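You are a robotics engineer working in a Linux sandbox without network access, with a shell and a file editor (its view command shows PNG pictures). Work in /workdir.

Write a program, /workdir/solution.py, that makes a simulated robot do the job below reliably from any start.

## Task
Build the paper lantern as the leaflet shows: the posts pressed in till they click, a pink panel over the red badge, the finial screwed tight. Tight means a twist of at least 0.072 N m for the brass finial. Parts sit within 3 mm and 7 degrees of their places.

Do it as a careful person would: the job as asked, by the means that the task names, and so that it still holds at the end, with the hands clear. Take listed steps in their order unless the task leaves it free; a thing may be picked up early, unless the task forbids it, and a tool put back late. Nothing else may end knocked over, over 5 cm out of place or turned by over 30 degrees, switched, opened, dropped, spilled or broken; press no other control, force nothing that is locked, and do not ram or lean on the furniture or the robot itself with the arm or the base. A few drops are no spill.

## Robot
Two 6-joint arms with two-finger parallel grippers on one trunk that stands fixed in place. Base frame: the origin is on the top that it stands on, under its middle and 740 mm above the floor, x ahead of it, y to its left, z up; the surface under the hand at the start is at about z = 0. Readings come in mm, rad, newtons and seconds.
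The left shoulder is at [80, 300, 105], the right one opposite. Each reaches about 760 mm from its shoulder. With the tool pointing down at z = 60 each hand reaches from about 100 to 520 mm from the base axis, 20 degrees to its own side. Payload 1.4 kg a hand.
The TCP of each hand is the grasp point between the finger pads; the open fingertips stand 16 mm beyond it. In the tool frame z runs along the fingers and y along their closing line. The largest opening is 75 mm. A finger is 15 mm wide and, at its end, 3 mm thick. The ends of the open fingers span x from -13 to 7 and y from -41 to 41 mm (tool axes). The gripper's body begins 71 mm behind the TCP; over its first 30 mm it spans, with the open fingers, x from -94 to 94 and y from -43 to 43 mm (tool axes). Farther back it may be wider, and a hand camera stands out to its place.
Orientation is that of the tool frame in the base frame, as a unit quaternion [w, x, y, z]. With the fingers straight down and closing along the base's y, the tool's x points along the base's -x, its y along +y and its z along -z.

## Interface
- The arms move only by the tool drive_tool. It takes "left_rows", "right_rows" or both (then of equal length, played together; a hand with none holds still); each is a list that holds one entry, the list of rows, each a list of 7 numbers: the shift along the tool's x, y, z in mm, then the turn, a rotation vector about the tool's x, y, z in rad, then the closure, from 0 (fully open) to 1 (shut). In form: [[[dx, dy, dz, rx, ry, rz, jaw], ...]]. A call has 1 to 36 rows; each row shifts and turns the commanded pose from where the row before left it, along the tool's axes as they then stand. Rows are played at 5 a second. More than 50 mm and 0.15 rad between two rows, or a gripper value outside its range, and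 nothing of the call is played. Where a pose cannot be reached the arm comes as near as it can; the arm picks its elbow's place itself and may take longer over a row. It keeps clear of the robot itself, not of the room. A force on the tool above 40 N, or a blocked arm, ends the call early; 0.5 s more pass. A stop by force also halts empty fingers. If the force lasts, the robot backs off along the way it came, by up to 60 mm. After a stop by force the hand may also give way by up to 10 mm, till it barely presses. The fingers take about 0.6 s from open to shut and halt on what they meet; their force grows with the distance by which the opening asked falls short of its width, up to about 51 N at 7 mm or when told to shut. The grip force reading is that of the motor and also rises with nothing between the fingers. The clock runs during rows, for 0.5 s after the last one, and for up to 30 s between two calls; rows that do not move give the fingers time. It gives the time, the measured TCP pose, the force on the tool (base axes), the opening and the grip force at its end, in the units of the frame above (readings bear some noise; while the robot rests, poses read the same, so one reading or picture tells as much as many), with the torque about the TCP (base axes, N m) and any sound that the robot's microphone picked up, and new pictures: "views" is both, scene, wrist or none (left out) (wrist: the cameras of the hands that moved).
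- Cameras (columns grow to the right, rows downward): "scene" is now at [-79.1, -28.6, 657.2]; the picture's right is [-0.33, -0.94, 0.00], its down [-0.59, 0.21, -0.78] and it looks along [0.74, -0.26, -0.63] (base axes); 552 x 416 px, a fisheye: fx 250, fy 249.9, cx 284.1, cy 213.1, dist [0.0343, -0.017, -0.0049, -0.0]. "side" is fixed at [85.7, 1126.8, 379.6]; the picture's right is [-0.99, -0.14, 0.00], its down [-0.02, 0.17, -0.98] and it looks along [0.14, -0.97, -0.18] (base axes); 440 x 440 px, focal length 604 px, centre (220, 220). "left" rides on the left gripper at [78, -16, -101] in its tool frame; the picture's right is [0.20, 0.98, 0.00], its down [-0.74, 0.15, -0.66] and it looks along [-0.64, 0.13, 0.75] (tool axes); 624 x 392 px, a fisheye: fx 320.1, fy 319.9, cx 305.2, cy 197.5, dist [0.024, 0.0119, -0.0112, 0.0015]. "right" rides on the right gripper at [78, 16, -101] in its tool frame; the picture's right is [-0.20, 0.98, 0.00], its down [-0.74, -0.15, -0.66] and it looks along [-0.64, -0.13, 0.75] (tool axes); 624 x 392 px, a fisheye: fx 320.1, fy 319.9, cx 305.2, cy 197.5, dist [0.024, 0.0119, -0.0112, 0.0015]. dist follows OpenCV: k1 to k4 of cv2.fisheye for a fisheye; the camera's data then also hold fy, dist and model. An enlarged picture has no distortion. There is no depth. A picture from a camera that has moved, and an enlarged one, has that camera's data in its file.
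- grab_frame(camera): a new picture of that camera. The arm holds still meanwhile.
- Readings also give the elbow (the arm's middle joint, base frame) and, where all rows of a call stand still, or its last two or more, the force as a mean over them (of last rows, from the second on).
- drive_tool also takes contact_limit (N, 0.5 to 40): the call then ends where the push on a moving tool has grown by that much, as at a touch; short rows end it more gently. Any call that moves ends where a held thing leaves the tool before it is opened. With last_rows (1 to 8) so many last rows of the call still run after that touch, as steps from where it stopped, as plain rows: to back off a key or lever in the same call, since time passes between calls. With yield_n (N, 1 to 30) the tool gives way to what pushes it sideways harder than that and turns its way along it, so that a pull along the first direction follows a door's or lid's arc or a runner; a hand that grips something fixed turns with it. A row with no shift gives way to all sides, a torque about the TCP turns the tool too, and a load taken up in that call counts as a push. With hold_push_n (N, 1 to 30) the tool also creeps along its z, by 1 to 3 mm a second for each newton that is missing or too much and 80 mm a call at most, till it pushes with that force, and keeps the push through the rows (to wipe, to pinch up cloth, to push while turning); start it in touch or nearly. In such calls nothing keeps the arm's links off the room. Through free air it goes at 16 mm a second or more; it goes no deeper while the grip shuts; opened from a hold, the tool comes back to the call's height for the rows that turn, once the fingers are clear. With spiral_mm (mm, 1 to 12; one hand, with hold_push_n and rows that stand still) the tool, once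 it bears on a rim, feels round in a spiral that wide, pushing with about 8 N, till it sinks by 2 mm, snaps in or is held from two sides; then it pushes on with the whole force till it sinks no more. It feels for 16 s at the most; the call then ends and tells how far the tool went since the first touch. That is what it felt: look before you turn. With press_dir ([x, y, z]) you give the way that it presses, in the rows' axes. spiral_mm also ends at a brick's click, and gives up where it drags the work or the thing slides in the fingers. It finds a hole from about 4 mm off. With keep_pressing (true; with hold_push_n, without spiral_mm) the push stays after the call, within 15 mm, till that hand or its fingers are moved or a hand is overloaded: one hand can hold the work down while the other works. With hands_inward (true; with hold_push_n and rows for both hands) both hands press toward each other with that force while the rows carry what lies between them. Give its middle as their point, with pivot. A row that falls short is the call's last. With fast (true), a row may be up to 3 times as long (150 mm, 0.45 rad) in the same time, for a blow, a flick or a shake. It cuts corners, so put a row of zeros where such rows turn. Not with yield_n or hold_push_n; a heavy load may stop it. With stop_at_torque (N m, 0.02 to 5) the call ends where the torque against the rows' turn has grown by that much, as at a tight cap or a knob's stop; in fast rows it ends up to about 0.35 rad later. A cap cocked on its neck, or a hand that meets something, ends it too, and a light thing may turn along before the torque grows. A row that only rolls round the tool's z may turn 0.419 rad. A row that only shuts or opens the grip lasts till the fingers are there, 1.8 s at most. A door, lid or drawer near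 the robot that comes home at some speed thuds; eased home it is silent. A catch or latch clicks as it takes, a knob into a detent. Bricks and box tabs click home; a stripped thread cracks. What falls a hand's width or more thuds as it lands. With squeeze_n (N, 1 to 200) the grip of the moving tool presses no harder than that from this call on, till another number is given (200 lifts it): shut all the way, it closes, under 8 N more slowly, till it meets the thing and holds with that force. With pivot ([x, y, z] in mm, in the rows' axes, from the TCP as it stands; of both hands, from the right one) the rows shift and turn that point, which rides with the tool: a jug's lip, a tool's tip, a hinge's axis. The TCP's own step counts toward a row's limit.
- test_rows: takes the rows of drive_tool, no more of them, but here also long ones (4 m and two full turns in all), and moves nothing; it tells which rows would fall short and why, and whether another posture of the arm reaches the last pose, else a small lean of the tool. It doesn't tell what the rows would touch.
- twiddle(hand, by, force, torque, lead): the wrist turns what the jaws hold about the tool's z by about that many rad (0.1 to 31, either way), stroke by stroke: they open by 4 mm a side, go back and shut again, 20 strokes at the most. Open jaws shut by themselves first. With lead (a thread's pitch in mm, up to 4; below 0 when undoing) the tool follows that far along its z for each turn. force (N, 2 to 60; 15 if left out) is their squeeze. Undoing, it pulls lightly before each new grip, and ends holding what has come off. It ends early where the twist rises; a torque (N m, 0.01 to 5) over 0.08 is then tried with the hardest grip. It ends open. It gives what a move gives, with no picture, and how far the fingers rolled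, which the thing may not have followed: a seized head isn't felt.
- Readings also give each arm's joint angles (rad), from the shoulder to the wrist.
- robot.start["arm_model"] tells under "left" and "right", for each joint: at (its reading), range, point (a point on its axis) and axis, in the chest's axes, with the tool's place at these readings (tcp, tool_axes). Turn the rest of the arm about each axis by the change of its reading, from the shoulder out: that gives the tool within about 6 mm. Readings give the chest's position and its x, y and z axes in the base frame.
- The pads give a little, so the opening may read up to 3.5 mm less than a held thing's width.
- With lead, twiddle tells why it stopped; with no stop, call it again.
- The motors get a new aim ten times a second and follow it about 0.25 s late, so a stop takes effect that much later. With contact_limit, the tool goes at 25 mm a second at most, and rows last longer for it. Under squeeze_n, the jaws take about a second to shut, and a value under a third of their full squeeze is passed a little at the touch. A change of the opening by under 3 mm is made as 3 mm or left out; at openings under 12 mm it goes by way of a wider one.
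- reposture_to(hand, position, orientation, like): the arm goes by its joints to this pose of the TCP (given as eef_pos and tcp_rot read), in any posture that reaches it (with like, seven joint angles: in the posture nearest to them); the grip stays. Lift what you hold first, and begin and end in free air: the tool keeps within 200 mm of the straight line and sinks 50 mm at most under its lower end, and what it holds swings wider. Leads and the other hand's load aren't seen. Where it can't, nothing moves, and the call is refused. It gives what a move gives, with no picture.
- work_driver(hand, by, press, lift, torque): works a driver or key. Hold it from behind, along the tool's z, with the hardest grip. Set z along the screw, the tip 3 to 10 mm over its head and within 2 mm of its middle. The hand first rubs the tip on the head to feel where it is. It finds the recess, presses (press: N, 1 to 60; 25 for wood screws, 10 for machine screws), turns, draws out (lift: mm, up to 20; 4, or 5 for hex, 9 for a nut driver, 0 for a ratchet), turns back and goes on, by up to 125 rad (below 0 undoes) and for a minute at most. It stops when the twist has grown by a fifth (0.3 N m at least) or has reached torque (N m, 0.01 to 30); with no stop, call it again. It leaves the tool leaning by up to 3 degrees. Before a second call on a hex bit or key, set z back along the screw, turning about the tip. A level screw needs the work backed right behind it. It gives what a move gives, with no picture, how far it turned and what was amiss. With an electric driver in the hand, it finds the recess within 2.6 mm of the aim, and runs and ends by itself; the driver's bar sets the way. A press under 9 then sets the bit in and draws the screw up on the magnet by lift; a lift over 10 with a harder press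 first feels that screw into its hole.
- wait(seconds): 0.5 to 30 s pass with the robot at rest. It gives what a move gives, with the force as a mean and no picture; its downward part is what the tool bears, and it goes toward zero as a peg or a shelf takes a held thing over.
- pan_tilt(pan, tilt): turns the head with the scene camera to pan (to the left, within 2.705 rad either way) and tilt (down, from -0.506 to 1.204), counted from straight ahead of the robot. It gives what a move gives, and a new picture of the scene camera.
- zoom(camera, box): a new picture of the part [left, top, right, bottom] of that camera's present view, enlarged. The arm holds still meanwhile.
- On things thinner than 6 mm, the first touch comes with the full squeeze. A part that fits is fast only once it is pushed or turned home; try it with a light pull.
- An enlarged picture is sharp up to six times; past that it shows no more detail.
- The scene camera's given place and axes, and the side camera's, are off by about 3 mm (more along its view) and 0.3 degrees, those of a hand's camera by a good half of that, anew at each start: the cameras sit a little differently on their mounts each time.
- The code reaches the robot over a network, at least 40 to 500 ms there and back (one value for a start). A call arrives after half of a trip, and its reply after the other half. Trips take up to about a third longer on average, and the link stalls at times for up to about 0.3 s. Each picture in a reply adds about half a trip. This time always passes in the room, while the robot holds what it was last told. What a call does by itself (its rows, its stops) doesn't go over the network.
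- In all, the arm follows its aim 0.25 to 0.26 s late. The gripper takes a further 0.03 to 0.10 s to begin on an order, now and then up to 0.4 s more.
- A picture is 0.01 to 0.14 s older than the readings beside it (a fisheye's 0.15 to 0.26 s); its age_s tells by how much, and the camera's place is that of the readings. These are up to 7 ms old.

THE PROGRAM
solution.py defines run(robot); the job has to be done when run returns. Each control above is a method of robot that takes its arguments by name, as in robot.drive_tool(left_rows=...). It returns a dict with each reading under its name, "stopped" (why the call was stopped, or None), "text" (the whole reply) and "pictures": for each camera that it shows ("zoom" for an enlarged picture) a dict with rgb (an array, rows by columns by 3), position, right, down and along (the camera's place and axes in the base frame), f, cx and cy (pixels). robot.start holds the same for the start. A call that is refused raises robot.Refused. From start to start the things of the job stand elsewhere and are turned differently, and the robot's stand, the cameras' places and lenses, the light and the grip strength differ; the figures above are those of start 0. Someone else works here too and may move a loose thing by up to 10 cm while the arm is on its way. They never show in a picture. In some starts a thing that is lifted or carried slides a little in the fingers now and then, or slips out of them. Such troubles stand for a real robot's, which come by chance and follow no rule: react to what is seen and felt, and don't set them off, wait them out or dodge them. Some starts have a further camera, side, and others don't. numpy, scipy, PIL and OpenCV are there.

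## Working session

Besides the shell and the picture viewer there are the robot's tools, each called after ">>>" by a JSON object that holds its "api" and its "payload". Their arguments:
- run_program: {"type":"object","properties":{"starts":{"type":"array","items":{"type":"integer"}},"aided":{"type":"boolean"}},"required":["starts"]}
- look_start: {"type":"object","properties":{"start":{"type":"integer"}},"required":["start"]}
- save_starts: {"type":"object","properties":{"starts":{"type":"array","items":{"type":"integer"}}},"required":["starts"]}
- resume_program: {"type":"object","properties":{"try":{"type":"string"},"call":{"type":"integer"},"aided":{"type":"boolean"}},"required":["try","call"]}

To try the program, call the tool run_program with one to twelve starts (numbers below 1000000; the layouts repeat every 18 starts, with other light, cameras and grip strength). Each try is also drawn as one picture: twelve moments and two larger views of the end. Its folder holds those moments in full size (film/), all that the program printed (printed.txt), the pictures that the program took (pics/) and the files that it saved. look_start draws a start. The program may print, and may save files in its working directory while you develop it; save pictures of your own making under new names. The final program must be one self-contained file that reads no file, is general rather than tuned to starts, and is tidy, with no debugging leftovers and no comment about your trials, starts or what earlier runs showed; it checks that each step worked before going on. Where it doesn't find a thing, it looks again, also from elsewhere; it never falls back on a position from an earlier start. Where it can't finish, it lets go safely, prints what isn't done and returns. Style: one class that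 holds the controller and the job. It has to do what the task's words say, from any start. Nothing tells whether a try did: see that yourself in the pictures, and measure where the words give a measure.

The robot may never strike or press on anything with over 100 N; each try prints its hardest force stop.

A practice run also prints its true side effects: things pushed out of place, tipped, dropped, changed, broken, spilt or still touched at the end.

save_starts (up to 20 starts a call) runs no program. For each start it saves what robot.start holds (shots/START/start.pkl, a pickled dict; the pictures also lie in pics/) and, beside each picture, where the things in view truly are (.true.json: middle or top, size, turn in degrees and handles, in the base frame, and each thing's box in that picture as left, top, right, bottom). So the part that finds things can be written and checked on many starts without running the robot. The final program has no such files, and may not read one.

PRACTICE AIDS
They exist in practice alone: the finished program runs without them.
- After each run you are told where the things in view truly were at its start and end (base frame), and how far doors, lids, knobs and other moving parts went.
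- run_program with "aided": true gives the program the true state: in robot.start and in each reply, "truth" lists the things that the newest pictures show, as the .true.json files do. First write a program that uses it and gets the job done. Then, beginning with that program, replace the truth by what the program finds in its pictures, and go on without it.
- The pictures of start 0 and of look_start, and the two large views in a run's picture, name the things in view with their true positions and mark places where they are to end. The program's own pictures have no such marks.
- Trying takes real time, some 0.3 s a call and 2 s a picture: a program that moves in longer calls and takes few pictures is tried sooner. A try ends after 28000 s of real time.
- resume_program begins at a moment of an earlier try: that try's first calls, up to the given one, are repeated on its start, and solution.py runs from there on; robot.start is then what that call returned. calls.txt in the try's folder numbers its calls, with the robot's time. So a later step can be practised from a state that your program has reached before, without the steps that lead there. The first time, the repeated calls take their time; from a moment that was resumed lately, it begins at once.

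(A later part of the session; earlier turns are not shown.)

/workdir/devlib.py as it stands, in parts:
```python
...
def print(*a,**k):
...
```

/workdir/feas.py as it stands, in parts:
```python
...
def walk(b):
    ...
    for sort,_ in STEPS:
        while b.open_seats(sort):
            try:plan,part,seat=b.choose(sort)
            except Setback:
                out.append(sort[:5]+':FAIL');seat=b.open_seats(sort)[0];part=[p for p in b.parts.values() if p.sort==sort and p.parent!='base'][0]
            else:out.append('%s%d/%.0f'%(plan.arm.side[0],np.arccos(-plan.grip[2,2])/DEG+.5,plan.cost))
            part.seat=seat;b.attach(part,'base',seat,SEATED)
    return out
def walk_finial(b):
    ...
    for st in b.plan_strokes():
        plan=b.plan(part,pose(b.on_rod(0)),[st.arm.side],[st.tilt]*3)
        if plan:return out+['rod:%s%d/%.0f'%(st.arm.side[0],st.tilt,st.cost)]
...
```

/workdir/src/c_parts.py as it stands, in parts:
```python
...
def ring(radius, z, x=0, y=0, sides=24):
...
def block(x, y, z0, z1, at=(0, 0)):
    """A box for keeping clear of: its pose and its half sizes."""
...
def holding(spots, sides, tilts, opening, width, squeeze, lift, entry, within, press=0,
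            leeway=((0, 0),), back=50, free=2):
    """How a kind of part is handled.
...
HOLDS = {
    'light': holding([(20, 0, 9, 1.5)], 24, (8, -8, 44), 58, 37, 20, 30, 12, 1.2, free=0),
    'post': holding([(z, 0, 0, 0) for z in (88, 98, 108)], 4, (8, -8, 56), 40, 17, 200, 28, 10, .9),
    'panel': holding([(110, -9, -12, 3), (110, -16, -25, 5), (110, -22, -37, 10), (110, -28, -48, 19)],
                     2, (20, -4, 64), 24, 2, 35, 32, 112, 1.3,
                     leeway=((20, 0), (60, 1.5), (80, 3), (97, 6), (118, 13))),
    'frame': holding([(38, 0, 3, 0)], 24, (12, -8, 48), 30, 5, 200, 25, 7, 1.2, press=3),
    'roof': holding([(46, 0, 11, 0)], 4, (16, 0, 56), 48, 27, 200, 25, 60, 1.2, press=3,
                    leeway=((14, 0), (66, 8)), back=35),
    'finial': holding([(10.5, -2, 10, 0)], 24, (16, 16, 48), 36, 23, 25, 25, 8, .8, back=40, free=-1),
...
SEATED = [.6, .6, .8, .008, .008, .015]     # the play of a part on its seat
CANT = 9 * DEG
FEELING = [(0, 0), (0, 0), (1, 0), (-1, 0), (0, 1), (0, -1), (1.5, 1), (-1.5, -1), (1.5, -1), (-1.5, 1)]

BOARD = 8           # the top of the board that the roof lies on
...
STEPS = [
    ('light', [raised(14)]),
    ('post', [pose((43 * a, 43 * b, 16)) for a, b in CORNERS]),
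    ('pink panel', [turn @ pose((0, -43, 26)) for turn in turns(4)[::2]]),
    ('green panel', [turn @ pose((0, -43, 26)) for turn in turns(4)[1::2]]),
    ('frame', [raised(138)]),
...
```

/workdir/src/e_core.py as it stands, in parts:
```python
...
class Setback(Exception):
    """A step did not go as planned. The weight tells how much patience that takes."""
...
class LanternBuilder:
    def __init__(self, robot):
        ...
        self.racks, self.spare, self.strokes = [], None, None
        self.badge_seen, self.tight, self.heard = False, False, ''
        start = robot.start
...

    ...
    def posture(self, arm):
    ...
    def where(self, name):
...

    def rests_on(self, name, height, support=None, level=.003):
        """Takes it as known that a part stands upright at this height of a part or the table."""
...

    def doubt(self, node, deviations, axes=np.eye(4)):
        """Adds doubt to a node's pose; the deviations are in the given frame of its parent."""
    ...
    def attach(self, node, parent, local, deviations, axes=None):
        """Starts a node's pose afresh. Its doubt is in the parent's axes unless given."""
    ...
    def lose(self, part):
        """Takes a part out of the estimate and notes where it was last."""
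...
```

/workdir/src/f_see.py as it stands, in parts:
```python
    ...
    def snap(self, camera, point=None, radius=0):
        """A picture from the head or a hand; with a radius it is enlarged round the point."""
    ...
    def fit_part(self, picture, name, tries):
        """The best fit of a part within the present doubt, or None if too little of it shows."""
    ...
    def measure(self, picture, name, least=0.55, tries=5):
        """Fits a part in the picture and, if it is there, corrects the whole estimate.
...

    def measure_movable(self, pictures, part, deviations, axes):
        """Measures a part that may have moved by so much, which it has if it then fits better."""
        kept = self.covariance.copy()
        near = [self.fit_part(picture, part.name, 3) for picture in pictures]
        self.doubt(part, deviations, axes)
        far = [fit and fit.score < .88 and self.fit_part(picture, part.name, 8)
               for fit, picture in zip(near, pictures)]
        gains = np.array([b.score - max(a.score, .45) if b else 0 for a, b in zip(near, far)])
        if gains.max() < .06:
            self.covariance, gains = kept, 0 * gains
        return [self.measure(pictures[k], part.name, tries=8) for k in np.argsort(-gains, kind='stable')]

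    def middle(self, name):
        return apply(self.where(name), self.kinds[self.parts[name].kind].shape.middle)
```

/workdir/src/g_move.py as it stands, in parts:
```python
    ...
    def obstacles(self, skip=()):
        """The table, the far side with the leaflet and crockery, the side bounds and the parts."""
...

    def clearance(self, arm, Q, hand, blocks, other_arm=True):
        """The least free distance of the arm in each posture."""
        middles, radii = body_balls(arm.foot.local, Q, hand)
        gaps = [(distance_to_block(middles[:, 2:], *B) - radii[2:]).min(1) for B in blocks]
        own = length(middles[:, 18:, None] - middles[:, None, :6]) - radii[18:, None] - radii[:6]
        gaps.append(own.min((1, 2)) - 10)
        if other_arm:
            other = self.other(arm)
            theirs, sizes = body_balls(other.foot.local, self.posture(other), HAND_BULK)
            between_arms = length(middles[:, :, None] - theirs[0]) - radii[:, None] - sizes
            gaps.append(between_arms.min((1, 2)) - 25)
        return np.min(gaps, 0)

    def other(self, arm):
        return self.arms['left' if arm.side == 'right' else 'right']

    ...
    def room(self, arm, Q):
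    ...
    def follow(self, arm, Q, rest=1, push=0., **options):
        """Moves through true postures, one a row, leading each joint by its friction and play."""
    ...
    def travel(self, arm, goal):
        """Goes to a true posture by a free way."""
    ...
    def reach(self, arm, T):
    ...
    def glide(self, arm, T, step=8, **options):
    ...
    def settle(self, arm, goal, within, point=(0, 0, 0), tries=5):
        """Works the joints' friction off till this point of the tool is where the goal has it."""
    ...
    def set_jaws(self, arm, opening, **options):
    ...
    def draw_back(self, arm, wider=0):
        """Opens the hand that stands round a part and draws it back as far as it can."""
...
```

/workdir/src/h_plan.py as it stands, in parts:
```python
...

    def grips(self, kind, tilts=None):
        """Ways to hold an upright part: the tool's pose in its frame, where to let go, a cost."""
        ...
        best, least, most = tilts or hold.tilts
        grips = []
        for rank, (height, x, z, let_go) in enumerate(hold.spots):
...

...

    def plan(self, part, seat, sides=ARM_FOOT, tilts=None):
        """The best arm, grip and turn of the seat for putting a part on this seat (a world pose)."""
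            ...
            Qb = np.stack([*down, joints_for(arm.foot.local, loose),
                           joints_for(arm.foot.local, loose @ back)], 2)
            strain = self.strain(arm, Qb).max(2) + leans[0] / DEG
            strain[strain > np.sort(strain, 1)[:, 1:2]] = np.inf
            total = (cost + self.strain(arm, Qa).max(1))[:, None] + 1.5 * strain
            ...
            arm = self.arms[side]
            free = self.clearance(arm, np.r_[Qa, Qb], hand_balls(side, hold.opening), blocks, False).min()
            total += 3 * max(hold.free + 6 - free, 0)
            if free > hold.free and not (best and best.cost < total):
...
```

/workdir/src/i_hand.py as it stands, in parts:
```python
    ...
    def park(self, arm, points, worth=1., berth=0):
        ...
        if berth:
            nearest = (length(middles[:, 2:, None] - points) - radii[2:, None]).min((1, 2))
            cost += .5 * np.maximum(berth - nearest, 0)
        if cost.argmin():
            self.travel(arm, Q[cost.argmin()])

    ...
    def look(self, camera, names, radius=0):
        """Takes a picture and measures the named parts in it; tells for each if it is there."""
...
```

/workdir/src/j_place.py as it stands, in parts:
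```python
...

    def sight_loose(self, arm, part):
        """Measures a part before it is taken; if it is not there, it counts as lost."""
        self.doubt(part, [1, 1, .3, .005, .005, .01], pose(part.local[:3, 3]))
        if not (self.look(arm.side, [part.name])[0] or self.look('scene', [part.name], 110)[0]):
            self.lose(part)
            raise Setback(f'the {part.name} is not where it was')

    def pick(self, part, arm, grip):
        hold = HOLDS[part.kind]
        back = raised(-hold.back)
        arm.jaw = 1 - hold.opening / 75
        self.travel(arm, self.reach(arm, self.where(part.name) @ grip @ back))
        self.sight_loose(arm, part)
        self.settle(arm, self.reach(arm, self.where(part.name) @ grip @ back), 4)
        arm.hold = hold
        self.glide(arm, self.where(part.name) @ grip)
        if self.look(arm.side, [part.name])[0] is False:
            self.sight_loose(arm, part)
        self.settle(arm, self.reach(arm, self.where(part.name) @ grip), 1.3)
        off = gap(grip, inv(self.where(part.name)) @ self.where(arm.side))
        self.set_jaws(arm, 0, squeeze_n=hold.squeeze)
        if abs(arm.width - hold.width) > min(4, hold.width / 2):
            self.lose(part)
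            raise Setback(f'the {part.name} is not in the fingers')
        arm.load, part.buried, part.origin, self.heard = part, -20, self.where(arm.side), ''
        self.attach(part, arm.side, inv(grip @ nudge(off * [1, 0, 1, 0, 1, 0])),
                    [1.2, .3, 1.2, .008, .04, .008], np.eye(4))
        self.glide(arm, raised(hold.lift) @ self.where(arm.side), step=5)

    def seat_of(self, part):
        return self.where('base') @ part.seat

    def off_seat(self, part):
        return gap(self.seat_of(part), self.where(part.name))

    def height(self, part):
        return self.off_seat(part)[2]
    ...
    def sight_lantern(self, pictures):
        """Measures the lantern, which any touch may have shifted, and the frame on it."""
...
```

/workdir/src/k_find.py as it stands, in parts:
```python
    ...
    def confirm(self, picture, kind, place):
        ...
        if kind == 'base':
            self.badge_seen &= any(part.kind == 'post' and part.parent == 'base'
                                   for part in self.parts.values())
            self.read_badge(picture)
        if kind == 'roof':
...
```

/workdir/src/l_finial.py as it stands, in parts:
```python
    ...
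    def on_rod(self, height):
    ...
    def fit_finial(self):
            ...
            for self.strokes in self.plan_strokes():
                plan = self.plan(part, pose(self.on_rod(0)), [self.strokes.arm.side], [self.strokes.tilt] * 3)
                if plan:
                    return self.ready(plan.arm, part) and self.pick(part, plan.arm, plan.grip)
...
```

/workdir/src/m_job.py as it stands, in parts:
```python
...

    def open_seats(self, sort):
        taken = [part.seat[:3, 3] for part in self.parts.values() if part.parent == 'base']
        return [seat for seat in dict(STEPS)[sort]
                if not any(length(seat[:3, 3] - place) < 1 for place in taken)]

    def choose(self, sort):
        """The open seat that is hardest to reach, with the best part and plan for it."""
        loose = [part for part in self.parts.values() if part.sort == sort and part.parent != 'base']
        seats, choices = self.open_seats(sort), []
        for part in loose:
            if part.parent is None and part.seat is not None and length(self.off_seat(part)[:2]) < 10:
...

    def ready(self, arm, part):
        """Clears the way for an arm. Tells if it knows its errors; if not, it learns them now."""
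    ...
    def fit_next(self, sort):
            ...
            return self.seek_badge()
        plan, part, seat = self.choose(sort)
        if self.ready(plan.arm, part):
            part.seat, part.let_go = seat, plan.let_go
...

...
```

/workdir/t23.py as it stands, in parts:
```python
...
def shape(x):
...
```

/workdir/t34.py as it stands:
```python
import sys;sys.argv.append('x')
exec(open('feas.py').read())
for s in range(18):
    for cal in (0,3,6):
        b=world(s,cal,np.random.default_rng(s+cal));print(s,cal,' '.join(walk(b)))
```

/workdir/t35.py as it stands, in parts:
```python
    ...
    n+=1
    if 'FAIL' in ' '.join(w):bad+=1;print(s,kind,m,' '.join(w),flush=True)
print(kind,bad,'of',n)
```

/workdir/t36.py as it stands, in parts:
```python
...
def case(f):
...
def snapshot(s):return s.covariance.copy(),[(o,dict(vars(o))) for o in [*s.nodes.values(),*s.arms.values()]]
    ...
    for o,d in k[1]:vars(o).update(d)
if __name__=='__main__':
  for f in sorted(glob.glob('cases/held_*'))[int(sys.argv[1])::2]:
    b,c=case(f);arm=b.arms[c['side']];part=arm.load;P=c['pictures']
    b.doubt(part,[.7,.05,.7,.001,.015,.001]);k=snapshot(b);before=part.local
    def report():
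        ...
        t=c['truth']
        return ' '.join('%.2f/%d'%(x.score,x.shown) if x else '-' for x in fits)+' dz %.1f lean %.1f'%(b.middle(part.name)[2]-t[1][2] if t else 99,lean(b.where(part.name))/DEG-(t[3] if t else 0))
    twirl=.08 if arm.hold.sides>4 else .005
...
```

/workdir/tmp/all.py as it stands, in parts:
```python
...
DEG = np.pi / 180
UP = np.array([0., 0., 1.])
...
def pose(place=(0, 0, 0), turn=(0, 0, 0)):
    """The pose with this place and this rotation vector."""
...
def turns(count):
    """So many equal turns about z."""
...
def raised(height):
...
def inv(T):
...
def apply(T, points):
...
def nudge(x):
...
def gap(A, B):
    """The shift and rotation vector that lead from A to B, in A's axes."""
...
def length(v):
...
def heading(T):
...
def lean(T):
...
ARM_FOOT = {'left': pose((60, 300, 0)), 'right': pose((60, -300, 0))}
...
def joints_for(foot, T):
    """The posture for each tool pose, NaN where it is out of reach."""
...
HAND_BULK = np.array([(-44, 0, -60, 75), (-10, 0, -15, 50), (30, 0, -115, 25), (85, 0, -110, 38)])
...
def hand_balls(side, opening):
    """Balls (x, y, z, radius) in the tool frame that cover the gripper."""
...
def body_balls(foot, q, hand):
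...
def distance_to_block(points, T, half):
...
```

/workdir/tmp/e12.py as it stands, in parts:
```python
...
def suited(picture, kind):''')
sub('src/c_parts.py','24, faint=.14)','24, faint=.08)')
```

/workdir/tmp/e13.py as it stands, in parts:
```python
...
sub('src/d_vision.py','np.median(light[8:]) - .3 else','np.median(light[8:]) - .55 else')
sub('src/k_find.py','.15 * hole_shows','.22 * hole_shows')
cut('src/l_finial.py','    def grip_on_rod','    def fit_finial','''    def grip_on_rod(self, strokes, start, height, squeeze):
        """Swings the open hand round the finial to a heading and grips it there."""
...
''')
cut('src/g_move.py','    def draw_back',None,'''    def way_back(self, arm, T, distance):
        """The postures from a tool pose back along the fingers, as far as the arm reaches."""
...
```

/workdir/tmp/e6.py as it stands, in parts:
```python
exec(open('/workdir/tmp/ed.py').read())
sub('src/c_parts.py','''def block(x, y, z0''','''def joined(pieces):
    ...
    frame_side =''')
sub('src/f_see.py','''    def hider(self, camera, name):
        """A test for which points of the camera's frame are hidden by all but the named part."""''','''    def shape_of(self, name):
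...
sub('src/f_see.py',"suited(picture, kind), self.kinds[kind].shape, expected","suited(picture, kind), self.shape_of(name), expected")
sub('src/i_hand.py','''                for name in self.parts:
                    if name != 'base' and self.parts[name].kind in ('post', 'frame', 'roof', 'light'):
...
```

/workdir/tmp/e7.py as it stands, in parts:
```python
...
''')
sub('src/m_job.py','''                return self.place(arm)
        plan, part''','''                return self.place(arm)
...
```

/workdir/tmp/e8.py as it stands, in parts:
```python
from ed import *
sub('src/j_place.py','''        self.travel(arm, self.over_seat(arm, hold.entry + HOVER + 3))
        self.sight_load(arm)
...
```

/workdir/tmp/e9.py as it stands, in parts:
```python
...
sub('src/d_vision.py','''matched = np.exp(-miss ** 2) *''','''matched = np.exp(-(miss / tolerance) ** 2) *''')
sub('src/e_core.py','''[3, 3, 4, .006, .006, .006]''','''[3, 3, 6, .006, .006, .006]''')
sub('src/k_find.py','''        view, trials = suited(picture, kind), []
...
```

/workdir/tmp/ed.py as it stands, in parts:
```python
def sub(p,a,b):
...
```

```bash
cd /workdir && cp -r src old/src_031 2>/dev/null; cat dev.py; (timeout 550 python t35.py base 4 > tmp/base4.txt 2>&1 &) ; timeout 500 python t34.py > tmp/t34.txt 2>&1; cat tmp/t34.txt; sleep 100; cat tmp/base4.txt
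```

```text
import glob,pickle,json,time
open('/workdir/tmp/all.py','w').write(''.join(open(f).read()+'\n' for f in sorted(glob.glob('/workdir/src/[a-y]_*.py'))));exec(compile(open('/workdir/tmp/all.py').read(),'/workdir/tmp/all.py','exec'))
from mk import sheet
np.set_printoptions(precision=2,suppress=True,linewidth=170)
def truth(s):
    th={}
    for f in sorted(glob.glob(f'/workdir/shots/{s}/pics/*.true.json')):
        for t in json.load(open(f))['things']: th[(t['name'],tuple(t.get('centre',[])))]=t
    return list(th.values())
def read_pose(r,side):
    w,x,y,z=r[side+'_tcp_rot'];return pose(r[side+'_eef_pos'],Rotation.from_quat([x,y,z,w]).as_rotvec())
def nothing(p):return np.zeros(len(p),bool)
def draw(pic,items,scale=1,gamma=.7):
    im=cv2.resize((255*(pic['rgb']/255.)**gamma).astype(np.uint8),None,fx=scale,fy=scale,interpolation=cv2.INTER_CUBIC)
    for it in items:
        line=it if not isinstance(it,tuple) else outline(pic,it[0],it[1],nothing,2000)
        for u in line.pixels: cv2.circle(im,tuple(np.round((u+.5)*scale-.5).astype(int)),1 if scale>1 else 0,(0,255,0),-1)
    return im
0 0 r8/18 r8/3 r8/4 r16/15 l20/23 r36/30 l40/32 r28/20 r28/17 r20/13 r40/30
0 3 r8/17 r8/2 r8/4 r12/14 l20/25 r28/17 l40/33 r28/20 r32/28 r20/10 r36/25
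0 6 r8/19 r8/3 r12/8 r16/17 r28/32 r36/24 r36/32 r36/22 r52/56 r20/14 r40/34
1 0 r8/13 r8/6 r12/10 r20/21 r32/37 r40/29 l40/31 r28/15 r52/52 r20/10 r32/18
1 3 r8/13 r8/6 r12/10 r16/20 r32/36 r40/36 l40/34 r28/15 r32/21 r16/8 r32/18
1 6 r8/14 r12/9 r16/13 r20/24 r36/39 r44/41 l44/38 r32/18 r32/24 r20/12 r32/21
2 0 r8/14 r12/11 r16/18 r28/29 l16/15 r40/34 l32/26 r32/25 r48/45 r20/9 r36/24
2 3 r8/14 r12/11 r16/17 r24/28 l16/17 r40/33 l32/31 r32/25 r48/44 r16/6 r36/24
2 6 r8/14 r12/13 r20/20 r28/32 l20/21 r36/28 l28/46 r40/35 r48/48 r20/8 r36/27
3 0 r36/52 l8/1 l8/1 l8/1 l8/1 l20/44 l20/39 l24/5 l20/3 l20/8 l28/17
3 3 r36/52 l8/1 l8/1 l8/1 l8/2 l20/46 l20/42 l24/5 l24/7 l20/8 l28/17
3 6 r36/54 l8/2 l8/1 l8/1 l12/6 l20/58 l20/54 l28/10 l28/10 l24/12 l32/21
4 0 r12/25 r8/2 r8/3 r12/9 r20/22 l52/46 l48/40 r24/8 r24/10 r20/10 r28/16
4 3 r8/23 r8/2 r8/3 r12/9 r20/20 l52/48 l48/41 r24/8 r24/10 r20/10 r28/13
4 6 r12/26 r8/2 r8/5 r16/13 r24/25 r20/48 l48/44 r28/11 r32/22 r24/14 r32/17
5 0 r44/61 l8/1 l8/1 l8/1 l8/4 l20/50 l20/47 l24/6 l20/3 l20/9 l28/13
5 3 r44/60 l8/1 l8/0 l8/1 l12/7 l20/52 l20/49 l24/6 l24/7 l20/9 l28/14
5 6 r44/63 l8/1 l8/1 l8/2 l16/11 l20/65 l20/63 l28/12 l36/24 l24/13 l32/18
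6 0 r8/12 r8/2 r8/4 r16/14 r24/27 l48/41 l44/37 r24/9 r44/39 r20/9 r48/41
6 3 r8/12 r8/2 r8/4 r12/12 r24/26 r20/41 l48/39 r24/14 r32/23 r16/8 r48/41
6 6 r8/12 r8/2 r12/7 r16/15 r28/30 l52/45 l48/41 r28/16 r36/27 r20/9 r48/41
7 0 r8/13 r8/6 r16/13 r24/27 l16/15 l40/30 l36/25 r28/16 r36/25 r20/10 r28/15
7 3 r8/13 r8/6 r12/12 r24/25 l16/16 l40/31 l36/26 r24/16 r44/38 r16/5 r28/13
7 6 r8/13 r12/9 r16/15 r24/30 l20/20 l44/34 l36/27 r36/28 r60/69 r20/10 r32/17
8 0 r44/60 l8/1 l8/1 l8/1 l8/6 l24/22 l32/22 l24/16 l28/13 l20/8 l40/41
8 3 r44/60 l8/1 l8/1 l8/2 l12/8 l32/26 l28/20 l32/19 l28/18 l20/9 l40/45
8 6 r44/61 l12/6 l8/3 l8/3 l16/12 l20/34 l36/36 l36/22 l32/18 l24/13 l44/49
9 0 l28/48 l8/0 l8/0 l8/1 l8/3 l8/77 l20/55 l20/5 l20/6 l20/9 l28/16
9 3 l28/51 l8/0 l8/0 l8/1 l8/4 l12/53 pink :FAIL l24/6 l24/7 l20/9 l28/17
9 6 l36/51 l8/1 l8/1 l8/1 l12/9 pink :FAIL pink :FAIL l28/10 l28/10 l24/13 l32/21
10 0 r8/16 r16/18 l16/18 l16/17 l12/11 r44/41 l28/27 r40/33 l32/25 r16/32 r36/23
10 3 r8/15 l16/19 r16/17 l20/19 l12/13 r40/32 l32/25 r44/41 l28/34 l48/59 r32/19
10 6 r8/17 l20/21 r20/20 l20/22 l16/17 r44/35 l32/37 r48/43 l20/64 r20/10 r36/24
11 0 r8/13 r8/6 r12/10 r20/20 l20/21 r28/16 r32/22 r44/38 l44/39 r20/9 r28/17
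11 3 r8/13 r8/5 r12/10 r16/18 l20/22 r32/22 r52/45 l44/39 r36/41 r16/5 r28/13
11 6 r8/13 r12/9 r16/13 r20/22 l24/25 r28/18 r36/24 l44/41 r52/57 r20/8 r32/18
12 0 r8/14 r12/9 r12/14 r20/23 l16/16 r32/22 l40/34 r40/31 r44/40 r20/9 r36/23
12 3 r8/14 r8/9 r12/13 r20/21 l16/17 r44/38 l40/36 r40/29 r36/29 r16/6 r32/18
12 6 r8/15 r12/10 r16/15 r24/25 l20/20 r32/24 r44/40 r40/33 r52/59 r20/9 r36/28
13 0 r8/17 r8/4 r8/7 r16/17 r28/32 r32/27 r36/33 r28/16 r52/54 r20/10 r32/18
13 3 r8/16 r8/3 r8/5 r16/16 r28/30 r28/22 r36/31 r28/16 r52/52 r16/6 r32/19
13 6 r8/17 r8/4 r12/9 r20/20 r32/34 r36/33 r40/37 r32/17 r52/60 r20/10 r36/23
14 0 r8/21 r8/5 r12/9 r16/18 l24/28 r32/21 r48/48 r36/22 r40/33 r20/11 r36/24
14 3 r8/19 r8/4 r8/7 r16/17 l24/30 r28/14 r28/19 r36/32 r48/48 r16/7 r32/19
14 6 r8/22 r8/8 r12/10 r20/21 l28/32 r32/19 r40/34 r36/28 r52/53 r20/10 r36/24
15 0 r8/13 r12/11 r16/17 l12/12 l16/15 l36/28 l36/27 r36/23 r40/29 l48/67 r28/14
15 3 r8/13 r12/12 r16/16 r24/27 l16/16 l40/30 l36/27 r40/30 r56/57 l48/69 r28/14
15 6 r8/14 r16/14 r20/19 l28/30 l20/20 l40/36 l36/32 r52/44 r60/66 r16/36 r28/14
16 0 r8/22 r8/6 r12/8 r12/12 r20/21 r28/17 r36/25 r28/54 l36/43 r20/9 r28/13
16 3 r8/20 r8/5 r8/7 r12/11 r20/19 r32/20 r36/24 r24/51 l36/52 r20/9 r28/13
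16 6 r0/24 r12/8 r12/9 r16/14 r24/24 r32/19 r44/37 r28/57 l36/52 r20/8 r32/17
17 0 r8/16 r12/12 r16/18 l12/10 l12/12 r36/23 r40/31 l36/27 l28/17 r20/10 r28/12
17 3 r8/15 r12/11 r16/17 l12/10 l16/14 r36/22 l24/41 l36/27 l28/21 r16/6 r24/9
17 6 r8/16 r16/14 r20/20 l16/13 l20/18 r52/45 l20/62 l36/29 l28/22 r20/10 r28/12
5 base [253. 246.] r40/57 l4/23 l8/0 l8/1 l8/5 l20/53 pink :FAIL l24/11 l24/13 l24/12 l32/17 up:r/153 rod:l24/31
6 base [ 177. -142.] r8/12 l28/28 r16/12 r20/19 l20/24 l40/33 l36/27 r28/50 r48/75 r28/20 roof:FAIL up:r/26 rod:r32/37
9 base [247. 198.] r32/46 l8/1 l8/1 l8/1 l12/8 l8/77 pink :FAIL l28/10 l28/11 l24/19 l32/23 up:r/16 rod:l32/34
10 base [262. -51.] r8/14 r16/17 l16/16 l12/9 l16/13 l32/29 l28/19 r40/34 r60/81 frame:FAIL r32/21 up:r/16 rod:r20/25
13 base [ 263. -201.] r8/18 r8/6 r16/12 r20/27 r32/35 l52/52 l44/54 r28/18 green:FAIL r24/13 r32/20 up:r/10 rod:r28/32
17 base [ 249. -120.] r8/14 r12/10 r16/17 l28/28 l20/20 r40/30 pink :FAIL l44/36 l36/27 r16/7 r24/10 up:r/7 rod:r20/25
```

```bash
cd /workdir && cat > tmp/e15.py <<'E'
exec(open('/workdir/tmp/ed.py').read())
# ---- snapshot / joint test
sub('src/e_core.py','''    def rests_on(self''','''    def snapshot(self):
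        records = [*self.nodes.values(), *self.arms.values()]
        return self.covariance.copy(), [(record, dict(vars(record))) for record in records]

    def rewind(self, snapshot):
        self.covariance = snapshot[0].copy()
        for record, fields in snapshot[1]:
            vars(record).update(fields)

    def rests_on(self''')
cut('src/f_see.py','    def measure_movable','    def middle','''    def measure_movable(self, pictures, part, deviations, axes):
        """Measures a part that may have moved by so much. Tells for each picture if it is there.

        It has moved if it then fits clearly better, and no worse in any of the pictures.
        """
        def attempt(first):
            order = [first] + [k for k in range(len(pictures)) if k != first]
            seen = [self.measure(pictures[k], part.name, tries=8 if k == first else 3) for k in order]
            fits = [self.fit_part(picture, part.name, 1) for picture in pictures]
            return Record(seen=seen, estimate=self.snapshot(),
                          scores=np.array([max(fit.score, .45) if fit else np.nan for fit in fits]))

        before = self.snapshot()
        best = near = attempt(0)
        margin = .13
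        for first in np.flatnonzero(near.scores < .88):
            if (1 - np.nan_to_num(near.scores, nan=1)).sum() > margin + .08:
                self.rewind(before)
                self.doubt(part, deviations, axes)
                moved = attempt(first)
                gains = np.nan_to_num(moved.scores - near.scores)
                if gains.sum() > margin and gains.min() > -.04:
                    best, margin = moved, gains.sum()
        self.rewind(best.estimate)
        return best.seen

''')
E
python tmp/e15.py && cat > t37.py <<'E'
exec(open('t36.py').read().split("if __name__")[0])
for f in sorted(glob.glob('cases/held_*'))[int(sys.argv[1])::2]:
    b,c=case(f);arm=b.arms[c['side']];part=arm.load;P=c['pictures']
    b.doubt(part,[.7,.05,.7,.001,.015,.001]);k=snapshot(b);before=part.local
    def report():
        fits=[b.fit_part(p,part.name,1) for p in P]
        t=c['truth']
        return ' '.join('%.2f/%d'%(x.score,x.shown) if x else '-' for x in fits)+' dz %.1f lean %.1f'%(b.middle(part.name)[2]-t[1][2] if t else 99,lean(b.where(part.name))/DEG-(t[3] if t else 0))
    twirl=.08 if arm.hold.sides>4 else .005
    t0=time.process_time()
    r=b.measure_movable(P,part,[6,.3,8,.005,.08,twirl],np.eye(4));t1=time.process_time()-t0;old=part.local;ro=report()
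    rewind(b,k)
    rn=[b.measure(p,part.name,tries=8) for p in P]
    d=gap(part.local,old)
    if length(d[:3])>1.2 or length(d[3:])>.02 or not any(rn):print(f[15:-4],part.name,'| near',rn,report(),'| new',r,ro,'cpu %.1f'%t1,flush=True)
E
(timeout 550 python t37.py 0 > tmp/a0.txt 2>&1 &); timeout 550 python t37.py 1 > tmp/a1.txt 2>&1; sleep 5; sort tmp/a0.txt tmp/a1.txt; cat tmp/base4.txt | tail -8
```

```text
start110_302 green panel 4 | near [False, False] 0.29/339 0.41/450 dz -3.1 lean -9.7 | new [True, True] 0.94/322 0.87/473 dz -1.1 lean -1.4 cpu 1.1
start110_307 green panel 4 | near [False, False] 0.40/263 0.49/485 dz -3.9 lean -7.7 | new [True, True] 0.94/256 0.90/483 dz -0.7 lean -0.7 cpu 1.1
start115_312 frame | near [False] 0.29/1497 dz 99.0 lean 0.4 | new [True] 0.76/1437 dz 99.0 lean 0.3 cpu 1.0
start121_082 post 1 | near [None, False] - 0.42/632 dz 3.3 lean -6.9 | new [True, None] - 0.64/625 dz -7.7 lean 0.5 cpu 0.8
start121_096 post 1 | near [True, True] 0.77/361 0.61/643 dz -6.5 lean -1.0 | new [True, True] 0.80/350 0.72/656 dz -0.5 lean 0.5 cpu 1.2
start121_112 post 1 | near [True, True] 0.77/384 0.58/632 dz -6.0 lean -2.0 | new [True, True] 0.77/378 0.74/634 dz -0.4 lean 0.9 cpu 1.4
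start124_304 green panel 4 | near [False, True] 0.45/393 0.61/514 dz 8.1 lean -2.0 | new [True, True] 0.92/466 0.86/471 dz 0.5 lean 0.3 cpu 0.8
17 base [ 249. -120.] r8/14 r12/10 r16/17 l28/28 l20/20 r40/30 pink :FAIL l44/36 l36/27 r16/7 r24/10 up:r/7 rod:r20/25
5 base [273. 260.] r44/61 l8/1 l8/0 l8/1 l12/9 l16/70 pink :FAIL l28/10 l32/23 l24/16 l32/18 up:l/86 rod:l28/33
16 base [ 213. -181.] r8/28 r12/26 r16/12 r16/17 l20/23 l40/45 r52/48 r36/51 r36/54 r28/20 roof:FAIL up:r/131 rod:r32/36
3 base [224. 247.] r36/53 l12/5 l8/0 l8/1 post:FAIL l16/71 pink :FAIL l20/40 l32/16 l28/20 l36/24 up:r/18 rod:l32/37
4 base [ 240. -206.] r8/24 r4/25 r8/2 r12/9 r20/20 l52/44 l52/45 r28/12 green:FAIL r28/28 r32/17 up:r/31 rod:r24/31
9 base [255. 197.] r28/45 l8/0 l8/0 l8/1 l8/6 l20/51 pink :FAIL l24/6 l24/11 l24/13 l28/20 up:r/19 rod:l24/29
15 base [ 296. -180.] r8/12 r12/11 r16/18 l28/29 l28/28 l48/55 l48/51 r36/23 green:FAIL r20/44 r28/13 up:r/135 rod:r24/27
base 12 of 72
```

```bash
cd /workdir && cat > tmp/e16.py <<'E'
exec(open('/workdir/tmp/ed.py').read())
sub('src/f_see.py','''Measures a part that may have moved by so much. Tells for each picture if it is there.''','''Measures a part that may have moved by so much. Returns what each measurement tells.''')
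# ---- plan
cut('src/h_plan.py','    def grips','        grips = []','''    def grips(self, kind, hold):
        """Ways to hold an upright part: the tool's pose in its frame, where to let go, a cost."""
        corners = np.concatenate(self.kinds[kind].shape.solids)
        best, least, most = hold.tilts
''')
cut('src/h_plan.py','    def plan(','        picks =','''    def plan(self, part, seat, hold=None, sides=ARM_FOOT):
        """The best arm, grip and turn of the seat for putting a part on this seat (a world pose)."""
        hold, seated = hold or HOLDS[part.kind], part.parent == 'base'
        seat_turns = turns(1 if seated else self.kinds[part.kind].ways)
        G, let_go, cost = (np.array(v) for v in zip(*self.grips(part.kind, hold)))
        T, back = self.where(part.name), raised(-hold.back)
''')
sub('src/h_plan.py','''                           joints_for(arm.foot.local, loose @ back)], 2)
            strain = self.strain(arm, Qb).max(2) + leans[0] / DEG
''','''                           joints_for(arm.foot.local, loose @ raised(-.4 * hold.back))], 2)
            strain = self.strain(arm, Qb).max(2) + leans[0] / DEG
            strain += 10 * (self.room(arm, joints_for(arm.foot.local, loose @ back)) < .03)
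''')
sub('src/h_plan.py','''            free = self.clearance(arm, np.r_[Qa, Qb], hand_balls(side, hold.opening), blocks, False).min()
''','''            Q = Qa if seated else np.r_[Qa, Qb]
            free = self.clearance(arm, Q, hand_balls(side, hold.opening), blocks, False).min()
''')
cut('src/g_move.py','    def clearance','    def other','''    def clearance(self, arm, Q, hand, blocks, other_arm=True):
        """The least free distance of the arm in each posture, from all or just the other's foot."""
        other = self.other(arm)
        middles, radii = body_balls(arm.foot.local, Q, hand)
        theirs, sizes = body_balls(other.foot.local, self.posture(other), HAND_BULK)
        theirs, sizes = (theirs[0], sizes) if other_arm else (theirs[0, :2], sizes[:2])
        gaps = [(distance_to_block(middles[:, 2:], *B) - radii[2:]).min(1) for B in blocks]
        own = length(middles[:, 18:, None] - middles[:, None, :6]) - radii[18:, None] - radii[:6]
        between_arms = length(middles[:, :, None] - theirs) - radii[:, None] - sizes
        return np.min(gaps + [own.min((1, 2)) - 10, between_arms.min((1, 2)) - 25], 0)

''')
sub('src/l_finial.py','''                plan = self.plan(part, pose(self.on_rod(0)), [self.strokes.arm.side], [self.strokes.tilt] * 3)
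''','''                tilted = Record(**{**vars(hold), 'tilts': [self.strokes.tilt] * 3})
                plan = self.plan(part, pose(self.on_rod(0)), tilted, [self.strokes.arm.side])
''')
sub('feas.py',"plan=b.plan(part,pose(b.on_rod(0)),[st.arm.side],[st.tilt]*3)","plan=b.plan(part,pose(b.on_rod(0)),Record(**{**vars(HOLDS['finial']),'tilts':[st.tilt]*3}),[st.arm.side])")
sub('src/c_parts.py','''    'frame': holding([(38, 0, 3, 0)], 24, (12, -8, 48), 30, 5, 200, 25, 7, 1.2, press=3),
''','''    'frame': holding([(38, 0, 3, 0)], 24, (12, -8, 48), 30, 5, 200, 25, 7, 1.2, press=3),
    'handle': holding([(z, 0, 0, 0) for z in (45, 60, 75)], 4, (48, 20, 60), 40, 17, 200, 0, 0, 1),
''')
sub('src/c_parts.py','''CANT = 9 * DEG
''','''CANT = 9 * DEG
HARD = 70           # the cost of a plan that leaves an arm too little room
''')
sub('src/i_hand.py','''            nearest = (length(middles[:, 2:, None] - points) - radii[2:, None]).min((1, 2))
            cost += .5 * np.maximum(berth - nearest, 0)
''','''            near = berth - (length(middles[:, 2:, None] - points) - radii[2:, None]).min(2)
            cost += .3 * np.maximum(near.max(1), 0) + .6 * np.maximum(near, 0).mean(1)
''')
# ---- shift
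open('/workdir/src/l_shift.py','w').write('''    # ------------------------------------------------------------ making room

    def outlook(self, T, limit=np.inf):
        """The cost of the hardest seat that is still open, were the base at this pose."""
        base, worst = self.parts['base'], 0
        kept, base.local = base.local, T
        for sort, _ in STEPS:
            for seat, part in zip(self.open_seats(sort), self.loose(sort)):
                if worst < limit:
                    plan = self.plan(part, T @ seat)
                    worst = max(worst, plan.cost if plan else np.inf)
        base.local = kept
        return worst

    def plan_shift(self):
        """If a seat is too hard to reach: a better pose close by, and a grip on a seated post."""
        here, best = self.where('base'), None
        limit = self.outlook(here)
        if limit < HARD:
            return None
        limit -= 10
        own = [name for name, part in self.parts.items() if 'base' in (name, part.parent)]
        blocks = self.obstacles(own)[1:] + [block(70, 70, 0, 100, T[:2, 3]) for T in ARM_FOOT.values()]
        for shift in [(0, 0, 0)] + ring(36, 0, sides=8):
            for angle in (0, -22, 22):
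                goal, effort = here @ pose(shift, (0, 0, angle * DEG)), .1 * length(shift) + .2 * abs(angle)
                rim = apply(goal, self.kinds['base'].shape.points[::5])
                if min(distance_to_block(rim, *B).min() for B in blocks) < 12:
                    continue
                cost = effort + self.outlook(goal, limit - effort)
                for post in self.seated('post') if cost < limit else []:
                    plan = self.plan(post, goal @ post.local, HOLDS['handle'])
                    if plan and cost + .1 * plan.cost < limit:
                        best, limit = plan, cost + .1 * plan.cost
                        best.post, best.goal = post, goal
        return best

    def shift_lantern(self):
        """Slides the lantern a little by one of its posts, where that leaves the arms more room."""
        plan, base = self.plan_shift(), self.parts['base']
        if not plan:
            self.settled = True
            return
        arm = plan.arm
        if not self.ready(arm, base):
            return
        if self.close_on(arm, plan.post, plan.grip, HOLDS['handle']) is None:
            raise Setback('the post is not in the fingers')
        self.settled, held = True, inv(self.where(arm.side)) @ base.local
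        try:
            self.glide(arm, plan.goal @ inv(held), step=3)
            self.follow(arm, [self.posture(arm)])
        finally:
            T = self.where(arm.side) @ held
            base.local = pose((*T[:2, 3], base.local[2, 3]), (0, 0, heading(T)))
            self.doubt(base, [2, 2, 0, 0, 0, .04], base.local)
        self.draw_back(arm)
        self.sight_lantern([self.snap('scene', self.middle('base') + 50 * UP, 140), self.snap(arm.side)])
''')
cut('src/j_place.py','    def sight_loose','    def seat_of','''    def sight_loose(self, arm, part):
        """Measures a part before it is taken; if it is not there, it counts as lost."""
        if part.parent == 'base':
            return self.sight_lantern([self.snap(arm.side)])
        self.doubt(part, [1, 1, .3, .005, .005, .01], pose(part.local[:3, 3]))
        if not (self.look(arm.side, [part.name])[0] or self.look('scene', [part.name], 110)[0]):
            self.lose(part)
            raise Setback(f'the {part.name} is not where it was')

    def close_on(self, arm, part, grip, hold):
        """Shuts the hand round a part. Returns how far it stood off the grip, or None if it missed."""
        back = raised(-hold.back)
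        arm.jaw = 1 - hold.opening / 75
        self.travel(arm, self.reach(arm, self.where(part.name) @ grip @ back))
        self.sight_loose(arm, part)
        self.settle(arm, self.reach(arm, self.where(part.name) @ grip @ back), 4)
        arm.hold = hold
        self.glide(arm, self.where(part.name) @ grip)
        self.look(arm.side, [part.name])
        self.settle(arm, self.reach(arm, self.where(part.name) @ grip), 1.3)
        off = gap(grip, inv(self.where(part.name)) @ self.where(arm.side))
        self.set_jaws(arm, 0, squeeze_n=hold.squeeze)
        return off if abs(arm.width - hold.width) < min(4, hold.width / 2) else None

    def pick(self, part, arm, grip):
        hold = HOLDS[part.kind]
        off = self.close_on(arm, part, grip, hold)
        if off is None:
            self.lose(part)
            raise Setback(f'the {part.name} is not in the fingers')
        arm.load, part.buried, part.origin, self.heard = part, -20, self.where(arm.side), ''
        self.attach(part, arm.side, inv(grip @ nudge(off * [1, 0, 1, 0, 1, 0])),
                    [1.2, .3, 1.2, .008, .04, .008], np.eye(4))
        self.glide(arm, raised(hold.lift) @ self.where(arm.side), step=5)

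''')
sub('src/m_job.py','''    def open_seats(self, sort):
        taken = [part.seat[:3, 3] for part in self.parts.values() if part.parent == 'base']
''','''    def loose(self, sort):
        return [part for part in self.parts.values() if part.sort == sort and part.parent != 'base']

    def seated(self, sort):
        return [part for part in self.parts.values() if part.sort == sort and part.parent == 'base']

    def open_seats(self, sort):
        taken = [part.seat[:3, 3] for part in self.seated(sort)]
''')
sub('src/m_job.py','''        loose = [part for part in self.parts.values() if part.sort == sort and part.parent != 'base']
        seats, choices = self.open_seats(sort), []
''','''        loose, seats, choices = self.loose(sort), self.open_seats(sort), []
''')
sub('src/m_job.py','''        plan, part, seat = self.choose(sort)
''','''        if len(self.seated('post')) > 2 and not self.settled:
            return self.shift_lantern()
        plan, part, seat = self.choose(sort)
''')
sub('src/k_find.py','''            self.badge_seen &= any(part.kind == 'post' and part.parent == 'base'
                                   for part in self.parts.values())
''','''            self.badge_seen &= bool(self.seated('post'))
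''')
sub('src/e_core.py',"self.badge_seen, self.tight, self.heard = False, False, ''","self.badge_seen, self.settled, self.tight, self.heard = False, False, False, ''")
sub('feas.py','''        while b.open_seats(sort):
''','''        while b.open_seats(sort):
            if len(b.seated('post'))>2 and not b.settled:
                b.settled=True;t0=time.process_time();p=b.plan_shift()
                if p:
                    out.append('SHIFT[%s %s%d z%.0f c%.0f cpu%.0f]'%(gap(b.where('base'),p.goal)[[0,1,5]].round(1),p.arm.side[0],np.arccos(-p.grip[2,2])/DEG+.5,p.grip[2,3],p.cost,time.process_time()-t0));b.parts['base'].local=p.goal
''')
sub('t35.py',"if 'FAIL' in ' '.join(w):bad+=1;print","bad+='FAIL' in ' '.join(w)\n    if 'FAIL' in ' '.join(w) or 'SHIFT' in ' '.join(w):print")
E
python tmp/e16.py && (timeout 570 python t35.py base 4 > tmp/base4.txt 2>&1 &) ; timeout 500 python t34.py > tmp/t34.txt 2>&1; grep -E "SHIFT|FAIL|^1[05] |Error|line" tmp/t34.txt; sleep 200; cat tmp/base4.txt
```

```text
6 0 r8/12 r8/2 r8/4 r16/14 SHIFT[[-36.    0.   -0.4] l48 z45 c3 cpu9] r24/28 r32/19 r36/27 r36/22 r44/44 r16/4 r48/45
7 6 r8/13 r12/9 r16/15 r24/30 SHIFT[[-25.5 -25.5  -0.4] l48 z45 c4 cpu6] l20/19 r28/17 l32/21 r40/34 l40/34 r16/4 r32/18
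9 3 l32/48 l8/0 l8/0 l8/1 SHIFT[[-25.5  25.5  -0.4] l48 z45 c2 cpu4] l8/4 l20/35 l24/40 l28/11 l24/7 l16/5 l32/21
9 6 l36/51 l8/1 l8/1 l8/1 SHIFT[[-25.5  25.5  -0.4] l48 z45 c1 cpu4] l12/9 l20/42 l24/52 l32/16 l28/11 l20/9 l36/26
10 0 r8/16 r16/18 l16/16 l12/15 l12/11 r48/41 l28/27 r40/32 l32/25 r16/18 r36/23
10 3 r8/15 r16/17 l16/18 l12/17 SHIFT[[  0. -36.  -0.] l48 z45 c5 cpu6] l12/12 r40/31 l28/17 r44/41 l28/32 r8/46 r28/14
10 6 r8/17 l16/20 r20/20 l20/21 l16/17 r44/35 l32/37 r48/43 l20/61 r20/10 r36/24
11 3 r8/13 r8/5 r12/10 r16/18 SHIFT[[ -0.  -36.    0.4] l48 z45 c9 cpu6] l16/18 r32/24 l36/31 r32/19 r40/33 r12/0 r36/23
14 0 r8/21 r8/5 r12/9 r16/18 SHIFT[[-25.5 -25.5   0.4] r48 z45 c7 cpu5] l20/22 r36/34 l40/32 r28/14 r40/30 r16/5 r32/18
15 0 r8/13 r12/11 r16/17 l8/10 l16/15 l36/28 l36/27 r36/23 r40/29 r8/48 r28/14
15 3 r8/13 l12/11 r16/16 r24/27 SHIFT[[-25.5 -25.5  -0.4] l48 z45 c3 cpu6] l16/15 r32/25 l28/19 r40/33 r56/62 r8/43 r32/22
15 6 r8/14 l12/14 r20/19 l28/30 SHIFT[[ 0.   0.  -0.4] r48 z45 c5 cpu6] l20/20 r40/32 l36/30 r52/47 r60/69 r16/37 r36/24
17 6 r8/16 r16/14 r20/20 l12/11 SHIFT[[ 25.5 -25.5   0.4] l48 z45 c5 cpu3] l20/19 l40/44 l28/34 l44/49 l32/26 r16/5 r28/14
0 base [ 356. -127.] r8/24 r12/11 r16/13 r20/20 SHIFT[[ 0.   0.  -0.4] r48 z45 c4 cpu4] r32/35 r40/29 r40/34 r40/27 r52/59 r20/10 r40/29 up:r/17 rod:r28/30
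4 base [ 228. -207.] r0/24 r8/21 r8/3 r12/11 SHIFT[[-25.5 -25.5   0.4] l48 z45 c3 cpu9] r20/24 l52/52 l44/39 r24/32 l44/76 r28/18 r36/20 up:r/11 rod:r28/35
10 base [ 282. -134.] r8/14 r16/17 r24/25 r32/35 SHIFT[[-36.   -0.    0.4] l48 z45 c5 cpu5] l12/13 l40/38 l32/36 r40/31 r52/48 r20/31 r28/13 up:r/10 rod:r20/25
11 base [ 353. -124.] r8/14 r8/9 r12/10 r16/19 SHIFT[[-25.5 -25.5   0.4] l48 z45 c5 cpu6] r28/32 l48/42 l40/33 r32/22 r40/30 r16/6 r28/14 up:r/13 rod:r20/26
12 base [289. -78.] r8/15 r12/10 r12/14 l16/20 SHIFT[[-25.5 -25.5   0.4] l48 z45 c5 cpu5] l16/13 r32/23 l24/20 r36/31 r40/39 r16/5 r32/19 up:r/45 rod:r20/25
14 base [ 368. -209.] r8/22 r8/6 r12/9 r16/18 SHIFT[[-25.5 -25.5  -0.4] r48 z45 c5 cpu7] r28/34 r28/20 r40/30 r28/41 r48/52 r16/6 r32/18 up:r/11 rod:r24/27
15 base [374. -60.] r8/17 r20/21 r20/21 r28/29 SHIFT[[ 25.5 -25.5   0.4] r48 z45 c1 cpu5] l20/21 l40/42 l40/42 r40/30 r48/41 r12/46 r28/15 up:r/94 rod:r28/29
17 base [324. -55.] r8/17 r12/14 r16/18 l12/12 SHIFT[[ 25.5 -25.5   0.4] r48 z45 c3 cpu3] l12/14 r40/32 l32/26 r40/29 l32/23 r16/6 r28/14 up:r/7 rod:r24/26
0 base [ 343. -148.] r8/18 r8/4 r8/5 r16/15 SHIFT[[-25.5 -25.5  -0.4] r48 z45 c6 cpu5] r24/29 r28/15 r32/26 r28/27 r48/50 r16/6 r32/19 up:r/42 rod:r20/25
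1 base [ 261. -145.] r8/13 r8/4 r12/11 r20/22 SHIFT[[-36.    0.   -0.4] l48 z45 c3 cpu7] l36/39 r32/18 r32/23 r44/39 r52/57 r16/5 r36/23 up:r/16 rod:r24/27
2 base [ 324. -146.] r8/14 r12/10 r16/16 r24/27 SHIFT[[-36.    0.   -0.4] l48 z45 c4 cpu7] r40/44 r40/33 l40/35 r32/24 r56/62 r16/5 r32/20 up:r/26 rod:r20/25
5 base [253. 246.] r40/57 l8/3 l8/0 l8/1 SHIFT[[25.5 25.5  0.4] r48 z45 c10 cpu2] l8/5 l28/31 l20/31 l32/18 l28/15 l16/5 l36/26 up:r/153 rod:l24/29
6 base [ 177. -142.] r8/12 r12/21 r16/12 r20/18 SHIFT[[-36.   0.   0.] l48 z45 c2 cpu6] l20/22 l36/25 l32/19 r24/53 r48/69 r24/12 r48/47 up:r/26 rod:r32/34
9 base [247. 198.] r32/46 l8/0 l8/0 l8/1 SHIFT[[-25.5  25.5  -0.4] r48 z45 c5 cpu4] l12/8 l20/42 l24/50 l32/18 l28/16 l20/9 l40/31 up:r/16 rod:l28/31
11 base [ 258. -205.] r8/13 r12/7 r16/15 r20/22 SHIFT[[-25.5 -25.5  -0.4] r48 z45 c5 cpu5] l24/25 r28/17 r40/45 l48/42 l44/48 r20/11 r32/16 up:r/16 rod:r28/31
12 base [ 307. -128.] r8/16 r16/14 r16/17 r24/26 SHIFT[[-25.5 -25.5   0.4] r48 z45 c6 cpu5] l12/14 l44/36 l36/29 r32/24 r48/39 r20/9 r32/17 up:r/132 rod:r28/29
13 base [ 263. -201.] r8/18 r8/6 r16/12 r20/27 SHIFT[[-36.   -0.   -0.4] l48 z45 c5 cpu7] r32/36 r36/29 r40/37 r36/32 r56/66 r20/10 r52/44 up:r/10 rod:r28/31
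15 base [350. -81.] r8/14 r16/14 r16/19 r24/27 SHIFT[[-25.5 -25.5  -0.4] r48 z45 c4 cpu10] l16/17 r40/36 l32/32 r36/25 r48/42 r8/54 r32/20 up:r/16 rod:r20/26
17 base [ 249. -120.] r8/14 r12/10 r16/17 l28/28 SHIFT[[  0.  -36.    0.4] l48 z45 c5 cpu5] l16/15 r40/30 l36/30 l44/43 l32/22 r12/1 r24/10 up:r/7 rod:r20/25
2 base [ 245. -153.] r8/14 r16/13 r20/21 r32/33 SHIFT[[-36.  -0.  -0.] l48 z45 c5 cpu6] l16/17 r40/30 l36/27 r44/37 r60/76 r20/8 r44/33 up:r/13 rod:r28/30
5 base [273. 260.] r44/61 l8/0 l8/0 l8/1 SHIFT[[25.5 25.5  0.4] l36 z60 c11 cpu2] l12/10 l20/41 l20/40 l32/19 l32/24 l20/9 l40/27 up:l/86 rod:l28/31
6 base [ 325. -239.] r8/13 r12/6 r16/11 r20/18 SHIFT[[-36.   -0.    0.4] r48 z45 c1 cpu5] r28/31 r20/53 l60/69 r32/19 r36/29 r20/11 r48/42 up:r/16 rod:r32/31
```

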